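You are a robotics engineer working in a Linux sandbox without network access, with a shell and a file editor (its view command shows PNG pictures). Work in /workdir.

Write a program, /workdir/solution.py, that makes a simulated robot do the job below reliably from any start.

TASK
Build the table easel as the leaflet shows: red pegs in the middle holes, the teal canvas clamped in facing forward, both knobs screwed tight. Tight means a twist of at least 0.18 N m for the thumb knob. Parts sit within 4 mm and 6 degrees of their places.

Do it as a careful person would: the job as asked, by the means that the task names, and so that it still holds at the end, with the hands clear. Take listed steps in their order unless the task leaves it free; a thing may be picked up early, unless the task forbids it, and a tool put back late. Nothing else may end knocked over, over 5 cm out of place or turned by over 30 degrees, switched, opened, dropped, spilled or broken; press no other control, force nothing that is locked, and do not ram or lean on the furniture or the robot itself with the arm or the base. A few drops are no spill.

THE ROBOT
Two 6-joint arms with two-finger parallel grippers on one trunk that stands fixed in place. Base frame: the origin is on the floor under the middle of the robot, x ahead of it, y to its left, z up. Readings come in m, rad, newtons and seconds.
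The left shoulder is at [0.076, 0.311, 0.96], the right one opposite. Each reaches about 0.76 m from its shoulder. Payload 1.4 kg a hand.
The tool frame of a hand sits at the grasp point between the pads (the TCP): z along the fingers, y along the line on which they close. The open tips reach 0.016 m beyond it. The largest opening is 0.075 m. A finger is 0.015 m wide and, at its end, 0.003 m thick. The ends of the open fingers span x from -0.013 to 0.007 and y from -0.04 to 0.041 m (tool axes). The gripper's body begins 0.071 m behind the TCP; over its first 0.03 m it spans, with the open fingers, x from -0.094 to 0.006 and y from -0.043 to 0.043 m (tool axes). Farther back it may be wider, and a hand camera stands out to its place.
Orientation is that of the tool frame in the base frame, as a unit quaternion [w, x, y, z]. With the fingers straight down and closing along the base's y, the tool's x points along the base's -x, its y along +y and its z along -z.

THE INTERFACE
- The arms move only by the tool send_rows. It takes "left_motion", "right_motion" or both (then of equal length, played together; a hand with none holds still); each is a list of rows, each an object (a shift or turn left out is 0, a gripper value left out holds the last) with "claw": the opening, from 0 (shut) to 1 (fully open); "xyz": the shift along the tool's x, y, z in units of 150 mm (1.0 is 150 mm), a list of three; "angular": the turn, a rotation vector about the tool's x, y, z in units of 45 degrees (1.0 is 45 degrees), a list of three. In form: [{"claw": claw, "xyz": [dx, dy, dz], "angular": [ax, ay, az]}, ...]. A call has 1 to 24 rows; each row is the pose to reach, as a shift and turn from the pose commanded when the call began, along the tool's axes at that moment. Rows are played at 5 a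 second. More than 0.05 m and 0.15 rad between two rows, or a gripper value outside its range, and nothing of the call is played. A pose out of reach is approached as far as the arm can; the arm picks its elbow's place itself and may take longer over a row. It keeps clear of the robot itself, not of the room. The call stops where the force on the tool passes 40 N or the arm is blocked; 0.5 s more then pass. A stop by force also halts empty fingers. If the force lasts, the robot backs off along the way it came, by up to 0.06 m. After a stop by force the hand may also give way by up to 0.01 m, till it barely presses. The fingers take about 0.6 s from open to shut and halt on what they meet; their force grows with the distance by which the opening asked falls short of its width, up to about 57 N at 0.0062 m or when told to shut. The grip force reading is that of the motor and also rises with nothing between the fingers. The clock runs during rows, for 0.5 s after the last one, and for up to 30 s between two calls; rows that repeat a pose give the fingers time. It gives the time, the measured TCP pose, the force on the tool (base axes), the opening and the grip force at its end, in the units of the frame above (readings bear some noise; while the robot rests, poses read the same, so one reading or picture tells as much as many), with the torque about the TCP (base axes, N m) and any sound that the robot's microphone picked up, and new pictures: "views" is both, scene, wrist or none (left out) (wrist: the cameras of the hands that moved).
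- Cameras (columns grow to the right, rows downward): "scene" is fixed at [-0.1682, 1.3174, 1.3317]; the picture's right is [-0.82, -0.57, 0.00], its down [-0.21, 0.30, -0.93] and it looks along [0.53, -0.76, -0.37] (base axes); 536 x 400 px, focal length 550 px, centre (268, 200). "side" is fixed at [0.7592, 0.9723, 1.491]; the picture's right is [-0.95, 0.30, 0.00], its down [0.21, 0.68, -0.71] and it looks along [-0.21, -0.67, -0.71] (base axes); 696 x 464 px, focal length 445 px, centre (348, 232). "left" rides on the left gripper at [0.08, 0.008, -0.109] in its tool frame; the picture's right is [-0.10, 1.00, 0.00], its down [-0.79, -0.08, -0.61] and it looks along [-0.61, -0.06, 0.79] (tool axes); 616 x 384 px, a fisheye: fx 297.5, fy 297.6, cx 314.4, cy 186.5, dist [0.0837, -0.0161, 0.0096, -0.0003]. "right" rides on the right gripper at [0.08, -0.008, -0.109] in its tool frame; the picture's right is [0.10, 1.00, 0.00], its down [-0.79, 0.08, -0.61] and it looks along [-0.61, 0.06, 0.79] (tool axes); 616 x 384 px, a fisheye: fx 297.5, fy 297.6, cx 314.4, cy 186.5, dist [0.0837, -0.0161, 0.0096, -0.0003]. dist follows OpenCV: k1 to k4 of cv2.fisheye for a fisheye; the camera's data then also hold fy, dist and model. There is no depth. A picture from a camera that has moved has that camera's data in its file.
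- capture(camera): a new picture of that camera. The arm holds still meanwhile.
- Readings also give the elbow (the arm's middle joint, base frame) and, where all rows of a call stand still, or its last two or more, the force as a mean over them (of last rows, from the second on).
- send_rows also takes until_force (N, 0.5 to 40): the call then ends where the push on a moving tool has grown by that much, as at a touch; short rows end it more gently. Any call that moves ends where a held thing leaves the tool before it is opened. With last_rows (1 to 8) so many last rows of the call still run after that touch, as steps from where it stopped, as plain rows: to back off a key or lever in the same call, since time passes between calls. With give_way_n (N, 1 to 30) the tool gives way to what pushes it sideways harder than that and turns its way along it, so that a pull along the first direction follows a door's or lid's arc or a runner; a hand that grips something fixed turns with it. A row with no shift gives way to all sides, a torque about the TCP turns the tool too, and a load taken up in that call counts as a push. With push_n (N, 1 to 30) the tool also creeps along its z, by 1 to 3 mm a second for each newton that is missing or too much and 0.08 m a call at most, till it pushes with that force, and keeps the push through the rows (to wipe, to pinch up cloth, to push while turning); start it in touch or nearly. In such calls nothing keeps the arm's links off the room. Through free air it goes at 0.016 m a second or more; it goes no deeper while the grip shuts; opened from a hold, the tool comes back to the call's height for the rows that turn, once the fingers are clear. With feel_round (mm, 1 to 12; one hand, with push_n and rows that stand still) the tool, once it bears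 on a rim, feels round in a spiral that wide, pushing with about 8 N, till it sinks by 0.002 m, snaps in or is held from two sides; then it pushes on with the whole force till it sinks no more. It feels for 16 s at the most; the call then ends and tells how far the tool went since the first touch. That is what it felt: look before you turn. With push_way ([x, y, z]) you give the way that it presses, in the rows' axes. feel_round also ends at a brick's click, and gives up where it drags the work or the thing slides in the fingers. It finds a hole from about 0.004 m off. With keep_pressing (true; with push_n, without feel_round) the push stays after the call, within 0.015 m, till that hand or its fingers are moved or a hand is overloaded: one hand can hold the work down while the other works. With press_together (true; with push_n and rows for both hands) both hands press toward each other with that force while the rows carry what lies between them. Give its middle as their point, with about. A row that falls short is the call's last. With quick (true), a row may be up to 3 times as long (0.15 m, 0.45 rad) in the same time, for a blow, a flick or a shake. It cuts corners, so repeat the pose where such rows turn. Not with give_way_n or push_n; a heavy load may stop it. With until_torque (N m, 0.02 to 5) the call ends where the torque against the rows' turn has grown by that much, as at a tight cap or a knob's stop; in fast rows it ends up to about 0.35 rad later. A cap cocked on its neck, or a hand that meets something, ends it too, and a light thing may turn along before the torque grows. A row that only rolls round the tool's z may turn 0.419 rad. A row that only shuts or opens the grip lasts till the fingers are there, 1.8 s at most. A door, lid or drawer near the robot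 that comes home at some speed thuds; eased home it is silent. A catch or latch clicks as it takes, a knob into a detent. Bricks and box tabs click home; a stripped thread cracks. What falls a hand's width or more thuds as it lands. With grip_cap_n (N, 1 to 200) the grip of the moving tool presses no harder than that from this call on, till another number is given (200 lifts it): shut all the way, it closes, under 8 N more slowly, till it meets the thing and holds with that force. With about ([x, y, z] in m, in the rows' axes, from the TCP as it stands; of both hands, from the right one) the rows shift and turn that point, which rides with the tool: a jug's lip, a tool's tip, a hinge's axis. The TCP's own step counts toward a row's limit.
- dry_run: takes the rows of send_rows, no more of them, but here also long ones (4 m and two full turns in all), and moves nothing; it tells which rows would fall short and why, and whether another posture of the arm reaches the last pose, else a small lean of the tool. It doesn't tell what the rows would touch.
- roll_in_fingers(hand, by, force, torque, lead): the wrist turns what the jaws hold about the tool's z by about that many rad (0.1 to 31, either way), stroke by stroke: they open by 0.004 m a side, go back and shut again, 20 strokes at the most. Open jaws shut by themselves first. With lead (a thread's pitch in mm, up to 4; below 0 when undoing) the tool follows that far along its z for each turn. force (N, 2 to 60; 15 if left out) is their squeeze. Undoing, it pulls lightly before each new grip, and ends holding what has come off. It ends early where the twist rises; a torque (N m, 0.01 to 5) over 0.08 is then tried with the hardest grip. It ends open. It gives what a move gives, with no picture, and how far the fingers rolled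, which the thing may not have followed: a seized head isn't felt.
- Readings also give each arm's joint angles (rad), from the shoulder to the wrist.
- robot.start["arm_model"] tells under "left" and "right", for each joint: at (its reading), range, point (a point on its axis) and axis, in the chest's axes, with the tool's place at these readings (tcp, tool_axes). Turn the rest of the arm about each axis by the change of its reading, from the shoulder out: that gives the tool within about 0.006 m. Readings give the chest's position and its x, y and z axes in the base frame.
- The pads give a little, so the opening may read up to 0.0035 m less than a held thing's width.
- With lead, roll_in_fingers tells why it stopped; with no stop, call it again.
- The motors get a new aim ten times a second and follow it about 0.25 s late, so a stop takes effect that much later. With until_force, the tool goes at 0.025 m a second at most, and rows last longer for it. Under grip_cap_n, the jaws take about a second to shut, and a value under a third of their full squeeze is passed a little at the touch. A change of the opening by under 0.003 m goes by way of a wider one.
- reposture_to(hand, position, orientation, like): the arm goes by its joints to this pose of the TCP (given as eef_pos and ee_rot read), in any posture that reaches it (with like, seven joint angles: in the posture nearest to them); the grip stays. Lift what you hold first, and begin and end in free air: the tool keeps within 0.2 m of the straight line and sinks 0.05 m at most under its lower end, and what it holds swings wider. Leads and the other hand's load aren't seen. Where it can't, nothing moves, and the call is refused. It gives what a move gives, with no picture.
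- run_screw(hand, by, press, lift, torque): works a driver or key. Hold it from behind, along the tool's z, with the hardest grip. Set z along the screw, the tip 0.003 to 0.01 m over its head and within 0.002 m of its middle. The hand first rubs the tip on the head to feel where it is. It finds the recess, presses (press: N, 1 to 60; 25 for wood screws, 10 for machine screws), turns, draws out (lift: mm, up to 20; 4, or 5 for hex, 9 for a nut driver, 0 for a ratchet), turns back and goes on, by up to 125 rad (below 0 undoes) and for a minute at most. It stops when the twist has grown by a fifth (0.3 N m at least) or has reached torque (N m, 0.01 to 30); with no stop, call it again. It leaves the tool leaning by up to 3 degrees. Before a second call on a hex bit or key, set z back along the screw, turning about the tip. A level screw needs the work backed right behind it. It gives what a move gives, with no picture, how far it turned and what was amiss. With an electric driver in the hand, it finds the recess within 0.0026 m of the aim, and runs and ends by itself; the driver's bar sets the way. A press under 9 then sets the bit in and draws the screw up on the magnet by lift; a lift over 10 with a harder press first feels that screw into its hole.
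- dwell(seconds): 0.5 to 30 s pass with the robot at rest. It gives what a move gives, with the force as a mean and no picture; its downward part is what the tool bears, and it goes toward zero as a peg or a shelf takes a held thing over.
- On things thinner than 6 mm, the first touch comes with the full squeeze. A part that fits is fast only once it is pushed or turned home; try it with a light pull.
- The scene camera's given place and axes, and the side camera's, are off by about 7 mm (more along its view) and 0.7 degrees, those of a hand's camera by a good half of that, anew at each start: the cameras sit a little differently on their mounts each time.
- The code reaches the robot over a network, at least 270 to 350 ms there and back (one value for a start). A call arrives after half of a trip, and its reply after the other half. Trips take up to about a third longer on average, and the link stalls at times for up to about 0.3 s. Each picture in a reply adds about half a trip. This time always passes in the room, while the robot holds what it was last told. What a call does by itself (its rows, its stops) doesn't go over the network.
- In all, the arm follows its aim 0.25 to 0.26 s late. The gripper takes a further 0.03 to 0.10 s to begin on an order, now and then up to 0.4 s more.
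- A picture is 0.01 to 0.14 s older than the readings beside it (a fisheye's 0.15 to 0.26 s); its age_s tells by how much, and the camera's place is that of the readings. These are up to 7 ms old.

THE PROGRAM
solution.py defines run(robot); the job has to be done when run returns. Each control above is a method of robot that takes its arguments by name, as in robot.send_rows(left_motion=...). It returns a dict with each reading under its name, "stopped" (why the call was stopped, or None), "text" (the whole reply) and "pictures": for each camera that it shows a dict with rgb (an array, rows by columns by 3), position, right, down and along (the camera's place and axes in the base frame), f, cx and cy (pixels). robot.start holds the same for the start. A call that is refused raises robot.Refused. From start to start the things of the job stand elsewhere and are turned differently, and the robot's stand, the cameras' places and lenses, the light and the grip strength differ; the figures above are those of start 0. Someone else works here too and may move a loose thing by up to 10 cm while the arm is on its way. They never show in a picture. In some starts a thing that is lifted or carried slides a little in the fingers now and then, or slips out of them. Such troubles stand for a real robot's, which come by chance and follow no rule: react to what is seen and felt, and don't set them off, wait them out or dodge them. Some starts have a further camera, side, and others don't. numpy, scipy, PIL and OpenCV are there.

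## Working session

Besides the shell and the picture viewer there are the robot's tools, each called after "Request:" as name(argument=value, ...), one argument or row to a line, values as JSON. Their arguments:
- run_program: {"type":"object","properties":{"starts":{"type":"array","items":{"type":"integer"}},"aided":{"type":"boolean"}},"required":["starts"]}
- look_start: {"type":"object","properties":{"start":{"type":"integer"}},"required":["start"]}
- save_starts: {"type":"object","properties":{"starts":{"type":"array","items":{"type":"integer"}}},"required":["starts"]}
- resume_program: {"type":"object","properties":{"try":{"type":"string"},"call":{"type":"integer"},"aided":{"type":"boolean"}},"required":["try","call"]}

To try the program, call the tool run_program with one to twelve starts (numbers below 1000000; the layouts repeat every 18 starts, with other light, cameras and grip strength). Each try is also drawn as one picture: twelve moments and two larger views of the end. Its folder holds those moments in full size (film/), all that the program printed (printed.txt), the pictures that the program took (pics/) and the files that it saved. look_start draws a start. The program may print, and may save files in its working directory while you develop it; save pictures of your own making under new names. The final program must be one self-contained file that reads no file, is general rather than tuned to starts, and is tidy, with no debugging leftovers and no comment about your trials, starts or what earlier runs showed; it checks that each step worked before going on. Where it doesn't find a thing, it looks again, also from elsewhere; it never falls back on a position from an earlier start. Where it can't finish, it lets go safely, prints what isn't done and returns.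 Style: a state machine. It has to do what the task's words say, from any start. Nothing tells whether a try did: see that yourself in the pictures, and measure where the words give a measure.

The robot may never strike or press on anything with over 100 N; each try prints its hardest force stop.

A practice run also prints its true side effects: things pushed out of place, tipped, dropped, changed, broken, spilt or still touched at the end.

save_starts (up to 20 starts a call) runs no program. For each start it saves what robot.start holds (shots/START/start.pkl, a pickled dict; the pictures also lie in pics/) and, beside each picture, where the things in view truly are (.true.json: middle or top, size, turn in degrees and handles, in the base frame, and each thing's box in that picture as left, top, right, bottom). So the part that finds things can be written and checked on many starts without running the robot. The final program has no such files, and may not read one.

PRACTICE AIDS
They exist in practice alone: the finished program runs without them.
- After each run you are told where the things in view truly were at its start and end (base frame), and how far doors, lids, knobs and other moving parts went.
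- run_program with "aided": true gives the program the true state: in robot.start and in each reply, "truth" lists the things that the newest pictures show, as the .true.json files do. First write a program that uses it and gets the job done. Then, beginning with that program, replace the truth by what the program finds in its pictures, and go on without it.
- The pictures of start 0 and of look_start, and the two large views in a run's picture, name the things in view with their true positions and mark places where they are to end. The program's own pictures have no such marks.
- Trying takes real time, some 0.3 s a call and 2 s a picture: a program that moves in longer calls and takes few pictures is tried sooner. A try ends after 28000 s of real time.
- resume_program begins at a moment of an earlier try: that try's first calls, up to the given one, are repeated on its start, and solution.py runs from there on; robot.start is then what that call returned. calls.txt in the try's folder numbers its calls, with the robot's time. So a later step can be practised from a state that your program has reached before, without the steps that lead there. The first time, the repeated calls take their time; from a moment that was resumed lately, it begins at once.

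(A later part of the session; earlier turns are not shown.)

```bash
cd /workdir; cat src/d_vision.py src/e_belief.py
```

```text
from c_parts import *

# ---------------------------------------------------------------- pictures

# Colours as log(red / green), log(blue / green) and log(brightness), all against the table's:
# the middle and the spread of each.
COLOURS = {
    "table": ((0.0, 0.0, 0.0), (0.045, 0.05, 0.7)),
    "wood": ((0.42, -0.17, 0.4), (0.09, 0.09, 0.7)),
    "brown": ((0.43, -0.07, -0.35), (0.07, 0.08, 0.45)),
    "maroon": ((0.51, -0.01, -0.2), (0.09, 0.09, 0.6)),
    "red": ((1.1, 0.05, -0.2), (0.25, 0.15, 0.7)),
    "black": ((0.19, 0.18, -0.75), (0.08, 0.09, 0.5)),
    "steel": ((0.17, 0.15, -0.1), (0.08, 0.09, 1.0)),
    "teal": ((-0.55, 0.12, -0.1), (0.25, 0.12, 0.6)),
    "white": ((0.24, 0.15, 0.7), (0.08, 0.09, 0.35)),
}
USUAL_TABLE_COLOUR = vec(-0.2, -0.2, 5.5)


class Lens:
    """How a hand's fisheye camera maps the room onto its pixels."""

    def __init__(self, picture):
        self.focal = vec(picture["f"], picture.get("fy", picture["f"]))
        self.centre, self.bend = vec(picture["cx"], picture["cy"]), np.array(picture["dist"], float)
        self.size = vec(*np.shape(picture["rgb"])[1::-1])

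    def project(self, points):
        """Pixels of points that are given in the camera's frame."""
        off_axis = np.hypot(points[..., 0], points[..., 1]) + 1e-12
        t = np.minimum(np.arctan2(off_axis, points[..., 2]), 1.6)
        k, t2 = self.bend, t * t
        scale = t * (1 + t2 * (k[0] + t2 * (k[1] + t2 * (k[2] + t2 * k[3])))) / off_axis
        return self.centre + self.focal * points[..., :2] * scale[..., None]

    def inside(self, pixels, border=3):
        return ((pixels > border) & (pixels < self.size - 1 - border)).all(-1)


class View(Lens):
    """A picture of a hand's camera, with what the robot read when it was taken."""

    def __init__(self, hand, picture, mount, table_colour):
        super().__init__(picture)
        self.hand = hand
        self.q = inverse(hand, camera_pose(picture) @ inv(mount))[0]
        self.image = cv2.GaussianBlur(np.array(picture["rgb"], np.float32), (0, 0), 0.6)
        red, green, blue = np.moveaxis(cv2.GaussianBlur(self.image, (0, 0), 0.5) + 4, 2, 0)
        tints = np.log(np.dstack([red / green, blue / green, red + green + blue]))
        table = (np.abs(tints[..., :2] - table_colour[:2]).max(2) < 0.13) & (tints[..., 0] < -0.05)
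        self.table_colour = np.median(tints[table], 0) if table.mean() > 0.03 else table_colour
        self.tints = tints - np.float32(self.table_colour)
        self.likenesses = {}

    def likeness(self, colours):
        """For each pixel, from 0 to 1, how well it fits one of these colours."""
        if colours not in self.likenesses:
            away = np.min([(((self.tints - np.float32(COLOURS[c][0])) / np.float32(COLOURS[c][1]))
                            ** 2).sum(2) for c in colours], axis=0)
            self.likenesses[colours] = np.minimum(2 * np.exp(-0.5 * away), 1)
        return self.likenesses[colours]

    def edge_peaks(self, pixels, normals, reach, colours, inner, outer):
        """Along each normal, the likeliest edges within reach: their offsets and their scores.
        inner and outer tell whether the side before it has these colours and the side beyond
        it others."""
        steps = np.arange(-reach - 3, reach + 3.01, 0.5)
        line = pixels[:, None] + steps[:, None] * normals[:, None]
        across = normals[:, None, ::-1] * vec(-1, 1)
        before, middle, after = (sample(self.image, line + k * across, cv2.INTER_CUBIC)
                                 for k in (-1.2, 0, 1.2))
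        profile = (before + middle + after) / 3
        slope = np.linalg.norm(profile[:, 6:-4] - profile[:, 4:-6], axis=2)
        askew = np.linalg.norm(after - before, axis=2)[:, 5:-5] / 2.4
        strength = (slope - askew) / (profile[:, 5:-5].mean(2) + 30)
        like = sample(self.likeness(colours), line)
        score = np.clip((strength - 0.02) / 0.09, 0, 1)
        score *= 1 - inner[:, None] * 0.85 * (1 - np.maximum(like[:, :-10], like[:, 2:-8]))
        score *= 1 - outer[:, None] * 0.7 * np.minimum(like[:, 10:], like[:, 8:-2])
        a, b, c = slope[:, :-2], slope[:, 1:-1], slope[:, 2:]
        score = np.where((b >= a) & (b > c) & self.inside(line[:, 6:-6], 1), score[:, 1:-1], 0)
        offset = steps[6:-6] + np.clip(0.25 * (a - c) / np.minimum(a - 2 * b + c, -1e-9), -0.5, 0.5)
        best = np.argsort(-score, axis=1)[:, :2 + int(reach / 6)]
        return np.take_along_axis(offset, best, 1), np.take_along_axis(score, best, 1)


def sample(image, pixels, how=cv2.INTER_LINEAR):
    return cv2.remap(image, pixels.astype(np.float32), None, how, borderMode=cv2.BORDER_REPLICATE)


def camera_pose(picture):
    u, _, vt = np.linalg.svd(np.column_stack([picture[k] for k in ("right", "down", "along")]))
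    return pose(u @ vt, picture["position"])


def hidden(eye, points, placed, grown):
    """Which points lie behind one of the placed shapes, given as (shape, pose)."""
    result = np.zeros(len(points), bool)
    rays = points - eye
    lengths = (rays ** 2).sum(1)
    for shape, T in placed:
        toward = apply(T, shape.middle) - eye
        nearest = np.clip(rays @ toward / lengths, 0, 1)[:, None] * rays - toward
        near = np.flatnonzero(((nearest ** 2).sum(1) < (shape.radius + grown) ** 2) & ~result)
        if len(near):
            back = inv(T)
            result[near] = shape.hides(apply(back, eye), apply(back, points[near]), grown)
    return result


# ---------------------------------------------------------------- fitting a shape to a picture's edges

class Outline:
    """The edges of a placed shape that a camera should see, as short search lines."""

    def __init__(self, view, camera, shape, T, pivot, others, alike):
        to_camera, eye = inv(camera) @ T, camera[:3, 3]
        k, points, outward, contour = shape.edges_seen_from(apply(inv(T), eye))
        seen = apply(to_camera, points)
        pixels = view.project(seen)
        run = (view.project(seen + 1e-5 * shape.tangents[k] @ to_camera[:3, :3].T) - pixels) / 1e-5
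        length = np.linalg.norm(run, axis=1) * shape.spacing[k]
        spacing = np.clip(length.sum() / 260, 2.0, 7.0)
        use = np.flatnonzero(shape.lots[k] < length / spacing)
        use = use[~shape.hides(apply(inv(T), eye), shape.points[k[use]], -0.0003)]
        self.whole = len(use)
        use = use[view.inside(pixels[use]) & (seen[use, 2] > 0.015)]
        use = use[~hidden(eye, apply(T, points[use]), others, 0.0015)]
        k, seen, self.pixels, run = k[use], seen[use], pixels[use], run[use]
        points, outward = apply(T, points[use]), outward[use] @ T[:3, :3].T
        normals = run[:, ::-1] * vec(-1, 1) / (np.linalg.norm(run, axis=1, keepdims=True) + 1e-9)
        slope = np.stack([((view.project(seen + 1e-5 * e) - self.pixels) * normals).sum(1)
                          for e in camera[:3, :3]], 1) / 1e-5
        sign = np.where((slope * outward).sum(1) < 0, -1.0, 1.0)[:, None]
        self.normals, slope = normals * sign, slope * sign
        self.jacobian = np.hstack([slope, np.cross(points - pivot, slope)])
        beyond = eye + 6 * (points + 0.002 * outward - eye)
        self.contour, self.rim = contour[use], shape.rim[k]
        self.free = self.contour & ~hidden(eye, beyond, alike + [(shape, T)], 0.0)
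        self.weight = np.where(self.free | self.rim, 1.0, 0.4) * np.minimum(spacing / 4, 1)
        self.scale = np.median(np.linalg.norm(slope, axis=1)) if len(use) else 1.0

    def search(self, view, reach, colours):
        inner = np.where(self.contour | self.rim, 1.0, 0.6)
        self.offsets, self.scores = view.edge_peaks(self.pixels, self.normals, reach, colours,
                                                    inner, self.free * 1.0)

    def agreement(self, motions, blur):
        """For each motion, line and edge found there, how well the moved line meets that edge."""
        misses = (motions @ self.jacobian.T)[..., None] - self.offsets
        return self.scores * np.exp(-0.5 * np.minimum((misses / blur) ** 2, 30))

    def best_motion(self, start, spread, blurs, random):
        """The likeliest small motion of the shape and its precision; the shape is expected at
        the motion start, with this covariance."""
        prior = np.linalg.inv(spread)

        def worth(motions, blur):
            fit = np.log(0.1 + self.agreement(motions, blur).sum(2)) @ self.weight
            return 0.5 * fit - 0.5 * (((motions - start) @ prior) * (motions - start)).sum(1)

        motions = np.zeros((1, 6))
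        if blurs[0] > 1.5:
            draws = random.standard_normal((500, 6)) * random.uniform(0.3, 1.5, (500, 1))
            motions = np.vstack([motions, start + draws @ np.linalg.cholesky(spread).T])
            motions = motions[np.argsort(-worth(motions, blurs[0]))[:10]]
        J = self.jacobian
        for blur in blurs:
            share = self.agreement(motions, blur)
            share *= self.weight[:, None] / (0.1 + share.sum(2, keepdims=True)) / blur ** 2
            precision = (J.T * share.sum(2)[:, None]) @ J
            pull = (share * self.offsets).sum(2) @ J + prior @ start
            motions = np.linalg.solve(precision + prior, pull[..., None])[..., 0]
        best = np.argmax(worth(motions, blurs[-1]))
        return motions[best], precision[best]


GOOD_FIT = 0.62


class Fit:
    """A shape's pose fitted to one picture. motion is how far it went from the expected pose
    (a shift of the pivot and a turn); quality is the share of its outline that was found."""

    def __init__(self, view, camera, shape, T, colours, spread, others, alike, random):
        self.pivot = pivot = apply(T, shape.middle)
        self.motion, self.precision = np.zeros(6), np.zeros((6, 6))
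        self.quality = self.evidence = self.lines = self.share = 0.0
        doubt = None
        for _ in range(4):
            step = shift(*(pivot + self.motion[:3])) @ pose(rotation(self.motion[3:])) @ shift(*-pivot)
            outline = Outline(view, camera, shape, step @ T, pivot + self.motion[:3], others, alike)
            if len(outline.pixels) < 8:
                self.quality = self.evidence = self.lines = self.share = 0.0
                return
            J = outline.jacobian
            if doubt is None:
                doubt = np.percentile(np.sqrt(((J @ spread) * J).sum(1)), 80)
            finest = max(0.7, 0.0002 * outline.scale)
            outline.search(view, int(np.clip(2.5 * doubt + 2.5, 3, 45)), colours)
            blurs = np.geomspace(np.clip(doubt / 2.5, 1.5 * finest, 7), finest, 6)
            motion, self.precision = outline.best_motion(-self.motion, spread, blurs, random)
            self.motion = self.motion + motion
            found = np.minimum(2 * outline.agreement(motion[None], 1.3 * finest)[0].max(1), 1)
            firm = outline.weight * np.where(outline.free | outline.rim, 1.0, 0.4)
            self.quality, self.evidence = found @ firm / firm.sum(), found @ firm
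            self.lines, self.share = firm.sum(), len(found) / outline.whole
            doubt = np.percentile(np.abs(J @ motion), 90) / 6
            if doubt < 0.25:
                return

    @property
    def good(self):
        return self.quality > GOOD_FIT and self.evidence > 6
from d_vision import *

# ---------------------------------------------------------------- what is believed about arms and parts

# Standard deviations of an arm's unknowns. Its joints truly stand off their readings by an offset,
# a gain, a sag under gravity and a play that changes with every move; its camera and its fingers
# sit a little off their places.
ARM_DOUBT = np.concatenate([
    vec(15, 30, 35, 45, 25, 30), vec(8, 10, 14, 10, 5, 4), vec(0, 2, 4, 12, 15, 12),
    vec(3.5, 2.5, 2.5, 3, 3, 3), vec(3, 3, 5, 12, 12, 12), vec(1, 1, 1, 6, 6, 6)]) * 1e-3
OFFSET, GAIN, SAG, PLAY, MOUNT, TIP = (slice(6 * k, 6 * k + 6) for k in range(6))
USUAL_JOINTS = vec(0, 0.6, 1.7, 0.5, 0, 0)
PLAY_KEPT = vec(0.75, 1, 1, 1, 0.97, 0.97)
MOST_BODIES = 20

PAINT = {"foot": ("wood",), "upright": ("wood",), "ledge": ("wood",), "rail": ("wood",),
         "clamp": ("maroon",), "peg": ("red",), "knob": ("black",), "cup": ("steel",),
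         "canvas": ("teal", "white", "wood"), "peg block": ("brown",), "canvas block": ("brown",),
         "leaflet": ("white",)}


def nudge(v):
    return pose(rotation(v[3:]), v[:3])


def lever(T, pivot):
    """Turns a small motion in the frame T into one of the pivot, along the base's axes."""
    R = T[:3, :3]
    return np.block([[R, np.cross(R.T, pivot - T[:3, 3]).T], [np.zeros((3, 3)), R]])


def fit_floor(camera, shape, T):
    """The covariance of the error that all of a shape's edges in one picture share."""
    ray = apply(T, shape.middle) - camera[:3, 3]
    across = 1e-4 + 8e-4 * norm(ray) + 3e-3 * norm(ray) ** 2
    floor = np.diag(np.repeat([across, 1e-3 + across / shape.radius / 2], 3) ** 2)
    floor[:3, :3] += np.outer(ray, ray) * (across / shape.radius / 2) ** 2
    return floor


def hand_shapes(opening, T):
    return [(jaws(round(opening * 1000)), T), (PALM, T)]


def gravity_torques(hand, q):
    T, places, ways = forward(hand, q, True)
    weights = ((12, places[..., 1:3, :].mean(-2)), (9, places[..., 2:4, :].mean(-2)),
               (5, places[..., 4, :]), (7, T[..., :3, :] @ vec(-0.04, 0, -0.1, 1)))
    torques = np.zeros(np.shape(q))
    for (weight, centre), last in zip(weights, (2, 3, 4, 6)):
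        arm = np.cross(centre[..., None, :] - places, -weight * EZ)
        torques[..., :last] += (ways * arm).sum(-1)[..., :last]
    return torques - vec(0, 6, 3, 0, 0, 0)


class Arm:
    """An arm's readings, its last command and its errors as far as they are known."""

    def __init__(self, hand, first, mount):
        self.hand, self.mount = hand, mount
        self.slots = slice(first, first + len(ARM_DOUBT))
        self.errors = np.zeros(len(ARM_DOUBT))
        self.q, self.opening, self.force = np.zeros(6), FULL_OPENING, np.zeros(3)
        self.table_colour = USUAL_TABLE_COLOUR
        self.command, self.aim, self.lens = np.eye(4), self.q, None
        self.bias, self.rests = np.zeros(6), 0

    def terms(self, q):
        return np.ones(6), q - USUAL_JOINTS, gravity_torques(self.hand, q), np.ones(6)

    def joint_errors(self, q):
        return sum(self.errors[part] * term
                   for part, term in zip((OFFSET, GAIN, SAG, PLAY), self.terms(q)))

    def links(self, q):
        T, places, ways = forward(self.hand, q + self.joint_errors(q), True)
        return T @ nudge(self.errors[TIP]), places, ways

    def tool(self, q=None):
        """Where the tool truly is at these readings."""
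        return self.links(self.q if q is None else q)[0]

    def camera_in_tool(self):
        return self.mount @ nudge(self.errors[MOUNT])

    def solve(self, T):
        """The readings at which the tool is truly at T, and the room that the joints have there."""
        true, bend = inverse(self.hand, T @ inv(nudge(self.errors[TIP])))
        q = true - self.joint_errors(true - self.errors[OFFSET])
        return q, np.minimum(joint_room(q), bend - 0.1)

    def jacobian(self, pivot, with_mount):
        """How a point of the tool (or of the camera) moves with this arm's errors."""
        T, places, ways = self.links(self.q)
        joints = np.vstack([np.cross(ways, pivot - places).T, ways.T])
        return np.hstack([joints * term for term in self.terms(self.q)]
                         + [lever(T @ self.camera_in_tool(), pivot) * with_mount, lever(T, pivot)])

    def gripper(self):
        return hand_shapes(self.opening, self.tool())


class Body:
    """A thing in the room: on the table (no parent), in a hand (an Arm) or on another body."""

    def __init__(self, kind, slots, T):
        self.kind, self.shape, self.slots = kind, SHAPES[kind], slots
        self.parent, self.local, self.built_in = None, T, False

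    @property
    def pose(self):
        return frame_of(self.parent) @ self.local

    @property
    def middle(self):
        return apply(self.pose, self.shape.middle)


def frame_of(parent):
    if parent is None:
        return np.eye(4)
    return parent.tool() if isinstance(parent, Arm) else parent.pose


class Belief:
    """A Kalman filter over both arms' errors and the poses of all bodies."""

    def __init__(self, mounts):
        n = len(ARM_DOUBT)
        self.arms = {hand: Arm(hand, k * n, mounts[hand]) for k, hand in enumerate(HANDS)}
        self.bodies, self.table = [], None
        self.spread = np.zeros((2 * n + 6 * MOST_BODIES,) * 2)
        self.random = np.random.default_rng(0)
        for arm in self.arms.values():
            self.reset(arm.slots, np.diag(ARM_DOUBT ** 2))

    def reset(self, slots, spread):
        self.spread[slots, :] = self.spread[:, slots] = 0
        self.spread[slots, slots] = spread

    def all(self, kind):
        return [body for body in self.bodies if body.kind == kind]

    def held(self, arm):
        return next((body for body in self.bodies if body.parent is arm), None)

    def add(self, kind, T, doubt):
        taken = [body.slots.start for body in self.bodies]
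        first = next(k for k in range(2 * len(ARM_DOUBT), len(self.spread), 6) if k not in taken)
        self.bodies.append(Body(kind, slice(first, first + 6), T))
        self.put(self.bodies[-1], None, T, doubt)
        return self.bodies[-1]

    def put(self, body, parent, T, doubt):
        """Start anew with the body at T, carried by the parent. See loosen for the doubt."""
        body.parent, body.local = parent, inv(frame_of(parent)) @ T
        self.reset(body.slots, 0)
        self.loosen(body, doubt)

    def loosen(self, body, doubt, axes=None):
        """Add doubt about a body's pose: three shifts and three turns about a frame's axes
        (the base's axes at the body's middle, unless a frame is given)."""
        axes = shift(*body.middle) if axes is None else axes
        A = np.linalg.solve(lever(body.pose, body.middle), lever(axes, body.middle))
        A[5] *= body.kind not in ROUND
        self.spread[body.slots, body.slots] += A @ np.diag(np.square(doubt)) @ A.T

    def arm_moved(self, arm, q):
        way = np.abs(q - arm.q).max()
        arm.q = q
        if way > 0.002:
            kept = PLAY_KEPT * np.exp(-way / 0.6)
            play = slice(arm.slots.start + PLAY.start, arm.slots.start + PLAY.stop)
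            arm.errors[PLAY] *= kept
            self.spread[play, :] *= kept[:, None]
            self.spread[:, play] *= kept
            self.spread[play, play] += np.diag((1 - kept ** 2) * ARM_DOUBT[PLAY] ** 2)

    def jacobian(self, thing, pivot, with_mount=False):
        """How a point that rides with a body or an arm moves with all the unknowns."""
        J = np.zeros((6, len(self.spread)))
        while isinstance(thing, Body):
            J[:, thing.slots] = lever(thing.pose, pivot)
            thing = thing.parent
        if thing is not None:
            J[:, thing.slots] = thing.jacobian(pivot, with_mount)
        return J

    def doubt_between(self, a, b, point):
        """The covariance of how a stands to b, at this point."""
        J = self.jacobian(a, point) - self.jacobian(b, point)
        return J @ self.spread @ J.T

    def camera(self, view):
        arm = self.arms[view.hand]
        self.arm_moved(arm, view.q)
        return arm.tool() @ arm.camera_in_tool()

    def scenery(self, without=None):
        """Everything that may stand in a camera's way, as (shape, pose)."""
        return ([(body.shape, body.pose) for body in self.bodies if body is not without]
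                + [part for arm in self.arms.values() for part in arm.gripper()])

    def fit(self, view, body):
        camera = self.camera(view)
        J = self.jacobian(body, body.middle) - self.jacobian(self.arms[view.hand], body.middle, True)
        alike = [(other.shape, other.pose) for other in self.bodies
                 if other is not body and set(PAINT[other.kind]) & set(PAINT[body.kind])]
        floor = fit_floor(camera, body.shape, body.pose)
        fit = Fit(view, camera, body.shape, body.pose, PAINT[body.kind],
                  J @ self.spread @ J.T + floor, self.scenery(body), alike, self.random)
        fit.jacobian, fit.floor = J, floor
        return fit

    def learn(self, fit):
        link = self.spread @ fit.jacobian.T
        spread = fit.jacobian @ link + fit.floor
        change = link @ np.linalg.solve(spread, fit.motion)
        self.spread -= link @ np.linalg.solve(np.eye(6) + fit.precision @ spread, fit.precision) @ link.T
        self.spread = (self.spread + self.spread.T) / 2
        for arm in self.arms.values():
            arm.errors += change[arm.slots]
        for body in self.bodies:
            body.local = body.local @ nudge(change[body.slots])

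    def observe(self, view, bodies):
        """Fit these bodies to the picture in turn and learn from the good fits."""
        fits = {}
        for body in bodies:
            fit = self.fit(view, body)
            if fit.quality < 0.75 and fit.lines > 12:
                before = self.spread.copy()
                self.unsettle(body)
                wider = self.fit(view, body)
                if wider.quality > max(GOOD_FIT, fit.quality + 0.15):
                    fit = wider
                else:
                    self.spread = before
            if fit.good:
                self.learn(fit)
            fits[body] = fit
        return fits

    def unsettle(self, body):
        """Allow for the body having been pushed, or having slid in the fingers."""
        if body.parent is None:
            self.loosen(body, (0.006, 0.006, 0, 0, 0, 0.06))
        elif isinstance(body.parent, Arm):
            self.loosen(body, (0.004, 0.0005, 0.004, 0.02, 0.12, 0.02), body.parent.tool())
        else:
            self.loosen(body, (0.002, 0.002, 0.008, 0.04, 0.03, 0.01), body.pose)

    def seat_camera(self, view):
        """Learn from the open fingers' outlines how the camera sits on the hand."""
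        arm = self.arms[view.hand]
        shape = jaws(round(arm.opening * 1000))
        camera, T = self.camera(view), arm.tool()
        pivot = apply(T, shape.middle)
        J = self.jacobian(arm, pivot) - self.jacobian(arm, pivot, True)
        floor = fit_floor(camera, shape, T)
        fit = Fit(view, camera, shape, T, ("black", "steel"), J @ self.spread @ J.T + floor,
                  [(PALM, T @ shift(0, 0, 0.008))], [], self.random)
        fit.jacobian, fit.floor = J, floor
        if fit.quality > 0.5:
            self.learn(fit)
        return fit
```

```bash
cd /workdir; cat src/f_motion.py src/g_survey.py
```

```text
from e_belief import *

# ---------------------------------------------------------------- keeping clear

FAR = 0.03
TRAVEL_GAP = 0.018
LINK_RADIUS = 0.042


class Trouble(Exception):
    """A step did not work; the text says what was seen or felt."""


def link_balls(places):
    """Centres of balls that cover an arm from its shoulder to its wrist."""
    shares = np.linspace(0, 1, 6)[:, None]
    return np.concatenate([places[..., k, None, :] * (1 - shares) + places[..., k + 1, None, :] * shares
                           for k in (1, 2)] + [places[..., 4:5, :]], -2)


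def lowest(shape, poses):
    """How far the shape keeps above the table at each pose."""
    return (poses[:, 2, :3] @ shape.corners.T).min(1) + poses[:, 2, 3] - TABLE_Z


def hand_gaps(poses, opening, obstacles, on_table=False):
    """The least gap, up to FAR, of a hand at each of these poses. With on_table, the fingertips
    may come down to the table."""
    fingers = jaws(round(opening * 1000))
    gaps = [lowest(PALM, poses), lowest(CAMERA, poses), np.full(len(poses), FAR)]
    tips = lowest(fingers, poses)
    gaps.append(np.where(tips > -0.0015, FAR, tips) if on_table else tips)
    gaps += [shape_gap(shape, poses, still, T, FAR)
             for shape in (fingers, PALM, CAMERA) for still, T in obstacles]
    return np.min(gaps, axis=0)


class Room:
    """What an arm has to keep clear of, with its opening and its load as (shape, pose in the
    tool). The load may come near the obstacles that are listed as mates."""

    def __init__(self, arm, opening, obstacles, load=None, mates=(), other=None):
        self.arm, self.opening, self.load = arm, opening, load
        self.obstacles, self.mates, self.other = list(obstacles), list(mates), other

    def gaps(self, Q, on_table=False):
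        """The least gap, up to FAR, at each of these joint readings. With on_table, the
        fingertips and the load may come down to the table."""
        poses, places, _ = self.arm.links(np.atleast_2d(Q))
        balls, trunk = link_balls(places), [(TRUNK, np.eye(4))]
        gaps = [hand_gaps(poses, self.opening, self.obstacles + self.mates + trunk, on_table)]
        moving = [(shape, poses) for shape in (jaws(round(self.opening * 1000)), PALM, CAMERA)]
        if self.load:
            shape, where = self.load[0], poses @ self.load[1]
            moving.append((shape, where))
            gaps += [shape_gap(shape, where, still, T, FAR) for still, T in self.obstacles + trunk]
            gaps += [] if on_table else [lowest(shape, where)]
        for still, T in self.obstacles + self.mates:
            gaps.append(still.gap(apply(inv(T), balls), FAR + LINK_RADIUS).min(1) - LINK_RADIUS)
        if self.other:
            gaps += self.gaps_to_other_arm(moving, balls)
        return np.min(gaps, axis=0)

    def gaps_to_other_arm(self, moving, balls):
        extra = 0.012
        T, places, _ = self.other.links(self.other.q)
        theirs, reach = link_balls(places), FAR + LINK_RADIUS + extra
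        gaps = [np.linalg.norm(balls[:, :, None] - theirs, axis=3).min((1, 2)) - 2 * LINK_RADIUS]
        for shape, where in moving:
            local = (theirs - where[:, None, :3, 3]) @ where[:, :3, :3]
            gaps.append(shape.gap(local, reach).min(1) - LINK_RADIUS)
        for still in (jaws(round(self.other.opening * 1000)), PALM, CAMERA):
            gaps.append(still.gap(apply(inv(T), balls), reach).min(1) - LINK_RADIUS)
            gaps += [shape_gap(shape, where, still, T, FAR + extra) for shape, where in moving]
        return [gap - extra for gap in gaps]

    def route(self, start, goal, random):
        """Waypoints of a clear way between two postures, or None. Two trees of ways grow from
        the ends; near the ends, the way may be as tight as they are."""
        ends, widening = np.minimum(self.gaps([start, goal]) - 0.002, TRAVEL_GAP), 0.25

        def advance(a, b):
            """How far from a toward b the way is clear."""
            Q = np.linspace(a, b, 2 + int(joint_way(a, b) / 0.010))
            needed = np.minimum(np.minimum(ends[0] + widening * joint_way(Q, start),
                                           ends[1] + widening * joint_way(Q, goal)), TRAVEL_GAP)
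            for first in range(1, len(Q), 16):
                tight = np.flatnonzero(self.gaps(Q[first:first + 16]) < needed[first:first + 16])
                if len(tight):
                    return Q[max(first + tight[0] - 2, 0)]
            return b

        if advance(start, goal) is goal:
            return [start, goal]
        trees = [[start]], [[goal]]
        for attempt in range(500):
            mine, theirs = trees[attempt % 2], trees[1 - attempt % 2]
            widening = 0.25 / (1 + attempt / 40)
            way = mine[random.integers(len(mine)) * (random.random() < 0.7)]
            via = advance(way[-1], self.waypoint(way[-1], theirs[0][0], attempt, random))
            if joint_way(via, way[-1]) < 0.015:
                continue
            mine.append(way + [via])
            for rest in (theirs[0], min(theirs, key=lambda w: joint_way(w[-1], via)))[len(theirs) == 1:]:
                if advance(via, rest[-1]) is rest[-1]:
                    way = mine[-1] + rest[::-1]
                    way, k = way[::-1] if attempt % 2 else way, 1
                    while k < len(way) - 1:
                        if advance(way[k - 1], way[k + 1]) is way[k + 1]:
                            del way[k]
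                        else:
                            k += 1
                    return way
        return None

    def waypoint(self, near, far, attempt, random):
        """A posture worth trying on the way: raised, drawn back, and more random as attempts fail."""
        wild = min(attempt / 60, 1) * random.random()
        q = near + random.uniform(0, 0.6) ** 2 * (far - near) * (random.random() > wild)
        T = forward(self.arm.hand, q + random.normal(0, 0.02 + 0.3 * wild ** 2, 6))
        inward = unit((arm_base(self.arm.hand) - T[:3, 3]) * vec(1, 1, 0))
        T = moved(T, random.uniform(0, 0.4) ** 2 * EZ + random.uniform(0, 0.33) ** 2 * inward
                  - random.uniform(0, 0.3) ** 2 * T[:3, 2] + random.normal(0, 0.06 * wild, 3))
        return np.clip(inverse(self.arm.hand, T)[0], JOINT_LOW + 0.05, JOINT_HIGH - 0.05)


def joint_way(a, b):
    """About how far the hand's farthest point travels between two postures."""
    return np.linalg.norm((a - b) * vec(0.55, 0.5, 0.4, 0.28, 0.22, 0.14), axis=-1)


# ---------------------------------------------------------------- moving the arms

# How far a joint's command has to lead before friction lets the joint follow.
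STICTION = vec(4, 17, 13, 13, 10, 7) * 1e-3
SHAKE = STICTION * vec(1, 1, -1, 1, 1, 1)
STIFFNESS = vec(80, 80, 80, 10, 10, 10)
DROOP = vec(0, 1.5, 3.3, -1, 0, 0) * 1e-3
WEIGHT = {"upright": 0.4, "ledge": 1.1, "canvas": 0.6, "clamp": 0.5, "rail": 0.2}


def tool_reading(reply, hand):
    w, x, y, z = reply[hand + "_ee_rot"]
    return pose(Rotation.from_quat([x, y, z, w]).as_matrix(), reply[hand + "_eef_pos"])


def give(arm, Q, force, point):
    """By how much the commands must lead the joints for a point of the tool to exert this force."""
    T, places, ways = arm.links(Q)
    levers = (T[..., :3, :] @ np.r_[point, 1])[..., None, :] - places
    return (ways * np.cross(levers, force)).sum(-1) / STIFFNESS


def shaken(Q, strength):
    """These postures with a small shake added, which keeps the joints from sticking."""
    return Q + (strength * (-1) ** np.arange(len(Q)))[:, None] * SHAKE


class Driver:
    """Moves the arms and takes pictures, and keeps the belief's readings up to date."""

    def __init__(self, robot):
        self.robot, start = robot, robot.start
        self.belief = Belief({hand: inv(tool_reading(start, hand)) @ camera_pose(start["pictures"][hand])
                              for hand in HANDS})
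        self.arms = self.belief.arms
        self.read(start)
        for hand, arm in self.arms.items():
            arm.command, arm.lens = tool_reading(start, hand), Lens(start["pictures"][hand])
            arm.aim = arm.q

    def other(self, arm):
        return next(a for a in self.arms.values() if a is not arm)

    def read(self, reply):
        for hand, arm in self.arms.items():
            self.belief.arm_moved(arm, inverse(hand, tool_reading(reply, hand))[0])
            arm.opening = reply[hand + "_opening"]
            arm.force = np.array(reply[hand + "_contact_force"], float)
        return reply

    def picture(self, arm):
        shot = self.robot.capture(camera=arm.hand)["pictures"][arm.hand]
        view = View(arm.hand, shot, arm.mount, arm.table_colour)
        arm.table_colour = view.table_colour
        return view

    def room(self, arm, mates=(), without=(), opening=None):
        """The arm's surroundings as they are believed to be now."""
        held = self.belief.held(arm)
        rest = [b for b in self.belief.bodies if b is not held and b not in without]
        return Room(arm, arm.opening if opening is None else opening,
                    [(b.shape, b.pose) for b in rest if b not in mates],
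                    held and (held.shape, held.local),
                    [(b.shape, b.pose) for b in rest if b in mates], self.other(arm))

    def send(self, arm, poses, opening=None, **options):
        """Command these poses, one per row."""
        for first in range(0, len(poses), 24):
            rows = []
            for T in poses[first:first + 24]:
                step = inv(arm.command) @ T
                rows.append({"xyz": (step[:3, 3] / 0.15).tolist(),
                             "angular": (rotvec(step) / (np.pi / 4)).tolist()})
                if opening is not None:
                    rows[-1]["claw"] = float(np.clip(opening / FULL_OPENING, 0, 1))
            reply = self.read(self.robot.send_rows(**{arm.hand + "_motion": rows}, **options))
            arm.command = T
            held = self.belief.held(arm)
            if reply["stopped"]:
                self.resume(arm, reply)
            if held and opening is None and arm.opening < 0.004:
                raise Trouble(f"the jaws are empty: the {held.kind} has slipped out")
            if reply["stopped"]:
                raise Trouble(f"the {arm.hand} arm was stopped: {reply['stopped']}")
        return reply

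    def resume(self, arm, reply):
        """After a call that ended where it liked, command the pose at which the tool rests."""
        arm.command, arm.aim = tool_reading(reply, arm.hand), arm.q
        try:
            self.read(self.robot.reposture_to(hand=arm.hand, position=list(reply[arm.hand + "_eef_pos"]),
                                              orientation=list(reply[arm.hand + "_ee_rot"])))
        except self.robot.Refused:
            pass

    def play(self, arm, Q, **options):
        """Command these joint readings, one per row; steps that are too long are divided."""
        Q, held = np.array(Q) + arm.bias - DROOP, self.belief.held(arm)
        if held:
            Q += give(arm, Q, WEIGHT.get(held.kind, 0.0) * EZ, apply(held.local, held.shape.middle))
        Q = np.clip(Q, JOINT_LOW - 0.02, JOINT_HIGH + 0.02)
        poses, last = [], arm.command
        for T in forward(arm.hand, Q):
            distance, angle = apart(last, T)
            n = 1 + int(max(distance / 0.048, angle / 0.145))
            poses += [blend(last, T, (k + 1) / n) for k in range(n)]
            last = T
        return self.send(arm, poses, **options)

    def paced(self, arm, way, speed):
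        """Postures along these waypoints, one per row, at up to this speed and gently at the ends."""
        Q = np.vstack([np.linspace(a, b, 2 + int(joint_way(a, b) / 0.004)) for a, b in zip(way, way[1:])])
        T = forward(arm.hand, Q)
        cosines = (np.einsum("nij,nij->n", T[1:, :3, :3], T[:-1, :3, :3]) - 1) / 2
        rows = np.maximum(np.linalg.norm(np.diff(T[:, :3, 3], axis=0), axis=1) / (0.2 * speed),
                          np.arccos(np.clip(cosines, -1, 1)) / min(0.13, speed))
        rows = np.r_[0, np.cumsum(rows + 1e-9)]
        n = int(rows[-1] + 2.5)
        steps = np.minimum(np.minimum(np.arange(1, n + 1), np.arange(n, 0, -1)) / 2.5, 1)
        at = np.cumsum(steps) / steps.sum() * rows[-1]
        return np.column_stack([np.interp(at, rows, joint) for joint in Q.T])

    def follow(self, arm, way, speed, **options):
        """Go along the waypoints, leading each joint by its friction."""
        Q = self.paced(arm, way, speed)
        lead, leads = np.zeros(6), []
        for step in np.diff(np.vstack([way[0], Q]), axis=0):
            lead = np.clip(lead + 4 * step, -0.7 * STICTION, 0.7 * STICTION)
            leads.append(lead)
        arm.aim = way[-1]
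        return self.play(arm, np.vstack([Q + leads, Q[-1] + lead]), **options)

    def travel(self, arm, goal, speed=0.2, opening=None, mates=()):
        """Go to a posture along a clear way."""
        widest = None if opening is None else max(opening, arm.opening)
        way = self.room(arm, mates, opening=widest).route(arm.q, goal, self.belief.random)
        if way is None:
            raise Trouble(f"no clear way for the {arm.hand} arm")
        arm.bias, arm.rests = np.zeros(6), 0
        self.follow(arm, way, speed, opening=opening)

    def straight(self, arm, start, goal, count=None):
        """Postures that take the tool along a straight line."""
        count = count or 2 + int(apart(start, goal)[0] / 0.01)
        return arm.solve(np.array([blend(start, goal, s) for s in np.linspace(0, 1, count)]))[0]

    def line(self, arm, goal, speed=0.06, **options):
        return self.follow(arm, self.straight(arm, arm.tool(), goal), speed, **options)

    def glide(self, arm, goal, step=0.002, shake=1.3, push=None, **options):
        """Go straight to the goal in small, shaken steps, so that friction leaves little of a
        miss. push is a force and the point of the tool that is to exert it."""
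        start = arm.tool(arm.aim)
        distance, angle = apart(start, goal)
        Q = self.straight(arm, start, goal, 2 + int(max(distance / step, angle / 0.02)))[1:]
        arm.aim, tail = Q[-1], shake * vec(1, 1, 0.9, 0.75, 0.55, 0)
        Q = shaken(np.vstack([Q, np.tile(Q[-1], (6, 1))]), np.r_[np.full(len(Q), shake), tail])
        return self.play(arm, Q + (give(arm, Q, *push) if push else 0), **options)

    def hover(self, arm, goal, step=0.004):
        """Glide to a goal in free air, and make up from then on for the sag that shows there."""
        self.glide(arm, goal, step)
        arm.rests = min(arm.rests + 1, 4)
        arm.bias = arm.bias + (arm.aim - arm.q) / (arm.rests + 0.7)

    def relax(self, arm):
        """Stop pressing on whatever the tool touches."""
        arm.aim = arm.q
        self.play(arm, [arm.q, arm.q])

    def jaws_to(self, arm, opening, **options):
        return self.send(arm, [arm.command] * 2, opening, **options)
from f_motion import *

# ---------------------------------------------------------------- looking

# Joint angles, in degrees, from which the hands' cameras see the whole table between them.
SURVEY = {
    "left": ((-26, 5, 92, 81, 1, 26), (-32, 40, 49, 80, 12, 22), (-17, 35, 61, 72, 6, -39),
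             (15, 19, 91, 70, -10, 40), (22, 20, 76, 63, 11, -31), (38, 10, 88, 81, -7, -39)),
    "right": ((41, 21, 74, 78, 9, -31), (37, 42, 46, 80, -13, -32), (21, 24, 84, 66, 8, -72),
              (3, 33, 65, 62, -5, 46), (12, 19, 77, 73, -20, -2), (6, -5, 102, 81, 0, 4)),
}
PARKED = vec(1.0, -0.05, 1.45, 1.2, 0, 0)


def parked(arm):
    return PARKED * vec(SIDE[arm.hand], 1, 1, 1, 1, 1)


def table_outline(belief, views):
    """The table's top as a flat solid, from where the pictures show its colour."""
    x, y = np.meshgrid(np.arange(0.1, 1.1, 0.005), np.arange(-0.8, 1.1, 0.005), indexing="ij")
    cells = np.dstack([x, y, np.full(x.shape, TABLE_Z)])
    green = np.zeros(x.shape, bool)
    for view in views:
        seen = apply(inv(belief.camera(view)), cells)
        pixels = view.project(seen)
        green |= (view.inside(pixels) & (np.linalg.norm(seen, axis=2) < 0.6)
                  & (sample(view.likeness(("table",)), pixels) > 0.6))
    labels, _ = ndimage.label(ndimage.binary_opening(green, iterations=2))
    top = cells[labels == 1 + np.argmax(np.bincount(labels.ravel())[1:])]
    top = top[ConvexHull(top[:, :2]).vertices]
    return Solid(np.vstack([top - EZ, top + EZ]))


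def vantages(arm, point, room, distances, random, count=1500):
    """Clear postures from which the arm's camera looks at the point past its own fingers."""
    out = point - arm_base(arm.hand)
    R = (axis_turns(2, np.arctan2(out[1], out[0]) + random.uniform(-0.5, 0.5, count))
         @ axis_turns(1, -random.uniform(-0.1, 1.6, count))
         @ axis_turns(0, random.uniform(-0.9, 0.9, count))
         @ axis_turns(2, random.uniform(-1.8, 1.8, count)) @ TOOL_DOWN)
    rays = np.column_stack([random.uniform(-0.4, 0.4, count), random.uniform(-0.42, -0.18, count),
                            np.ones(count)])
    rays *= (random.uniform(*distances, count) / np.linalg.norm(rays, axis=1))[:, None]
    poses = np.tile(np.eye(4), (count, 1, 1))
    poses[:, :3, :3] = R
    poses[:, :3, 3] = point - np.einsum("nij,nj->ni", R, apply(arm.camera_in_tool(), rays))
    Q, spare = arm.solve(poses)
    Q = Q[spare > 0.08][:150]
    return Q[room.gaps(Q) > TRAVEL_GAP] if len(Q) else Q


def best_vantages(belief, arm, other, points, bodies, room):
    """Postures for a look, first those whose picture would tell most about how the two bodies
    stand to each other at these points."""
    pivot = np.mean(points, axis=0)
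    J = np.vstack([belief.jacobian(body, pivot) for body in bodies])
    prior = np.diag(np.tile(vec(4e-4, 4e-4, 4e-4, 4e-3, 4e-3, 4e-3) ** 2, 3))
    prior[:12, :12] += J @ belief.spread @ J.T
    prior[12:, 12:] *= 50
    between = np.vstack([lever(shift(*pivot), point)[:3] for point in points])
    between = np.hstack([between, -between, 0 * between])
    scored = []
    for q in vantages(arm, pivot, room, (0.11, 0.32), belief.random)[:30]:
        T = arm.tool(q)
        precision = np.linalg.inv(prior)
        for k, body in enumerate(bodies):
            others = ([(b.shape, b.pose) for b in belief.bodies if b is not body]
                      + hand_shapes(arm.opening, T) + other.gripper())
            outline = Outline(arm.lens, T @ arm.camera_in_tool(), body.shape, body.pose, pivot, others, [])
            A = np.zeros((len(outline.pixels), 18))
            A[:, 6 * k:6 * k + 6], A[:, 12:] = outline.jacobian, -outline.jacobian
            precision += A.T @ (A * outline.weight[:, None] * 0.3)
        scored.append((np.sqrt(np.trace(between @ np.linalg.inv(precision) @ between.T) / len(points))
                       + 1e-4 * joint_way(q, arm.q), q))
    return [q for _, q in sorted(scored, key=lambda pair: pair[0])]
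```

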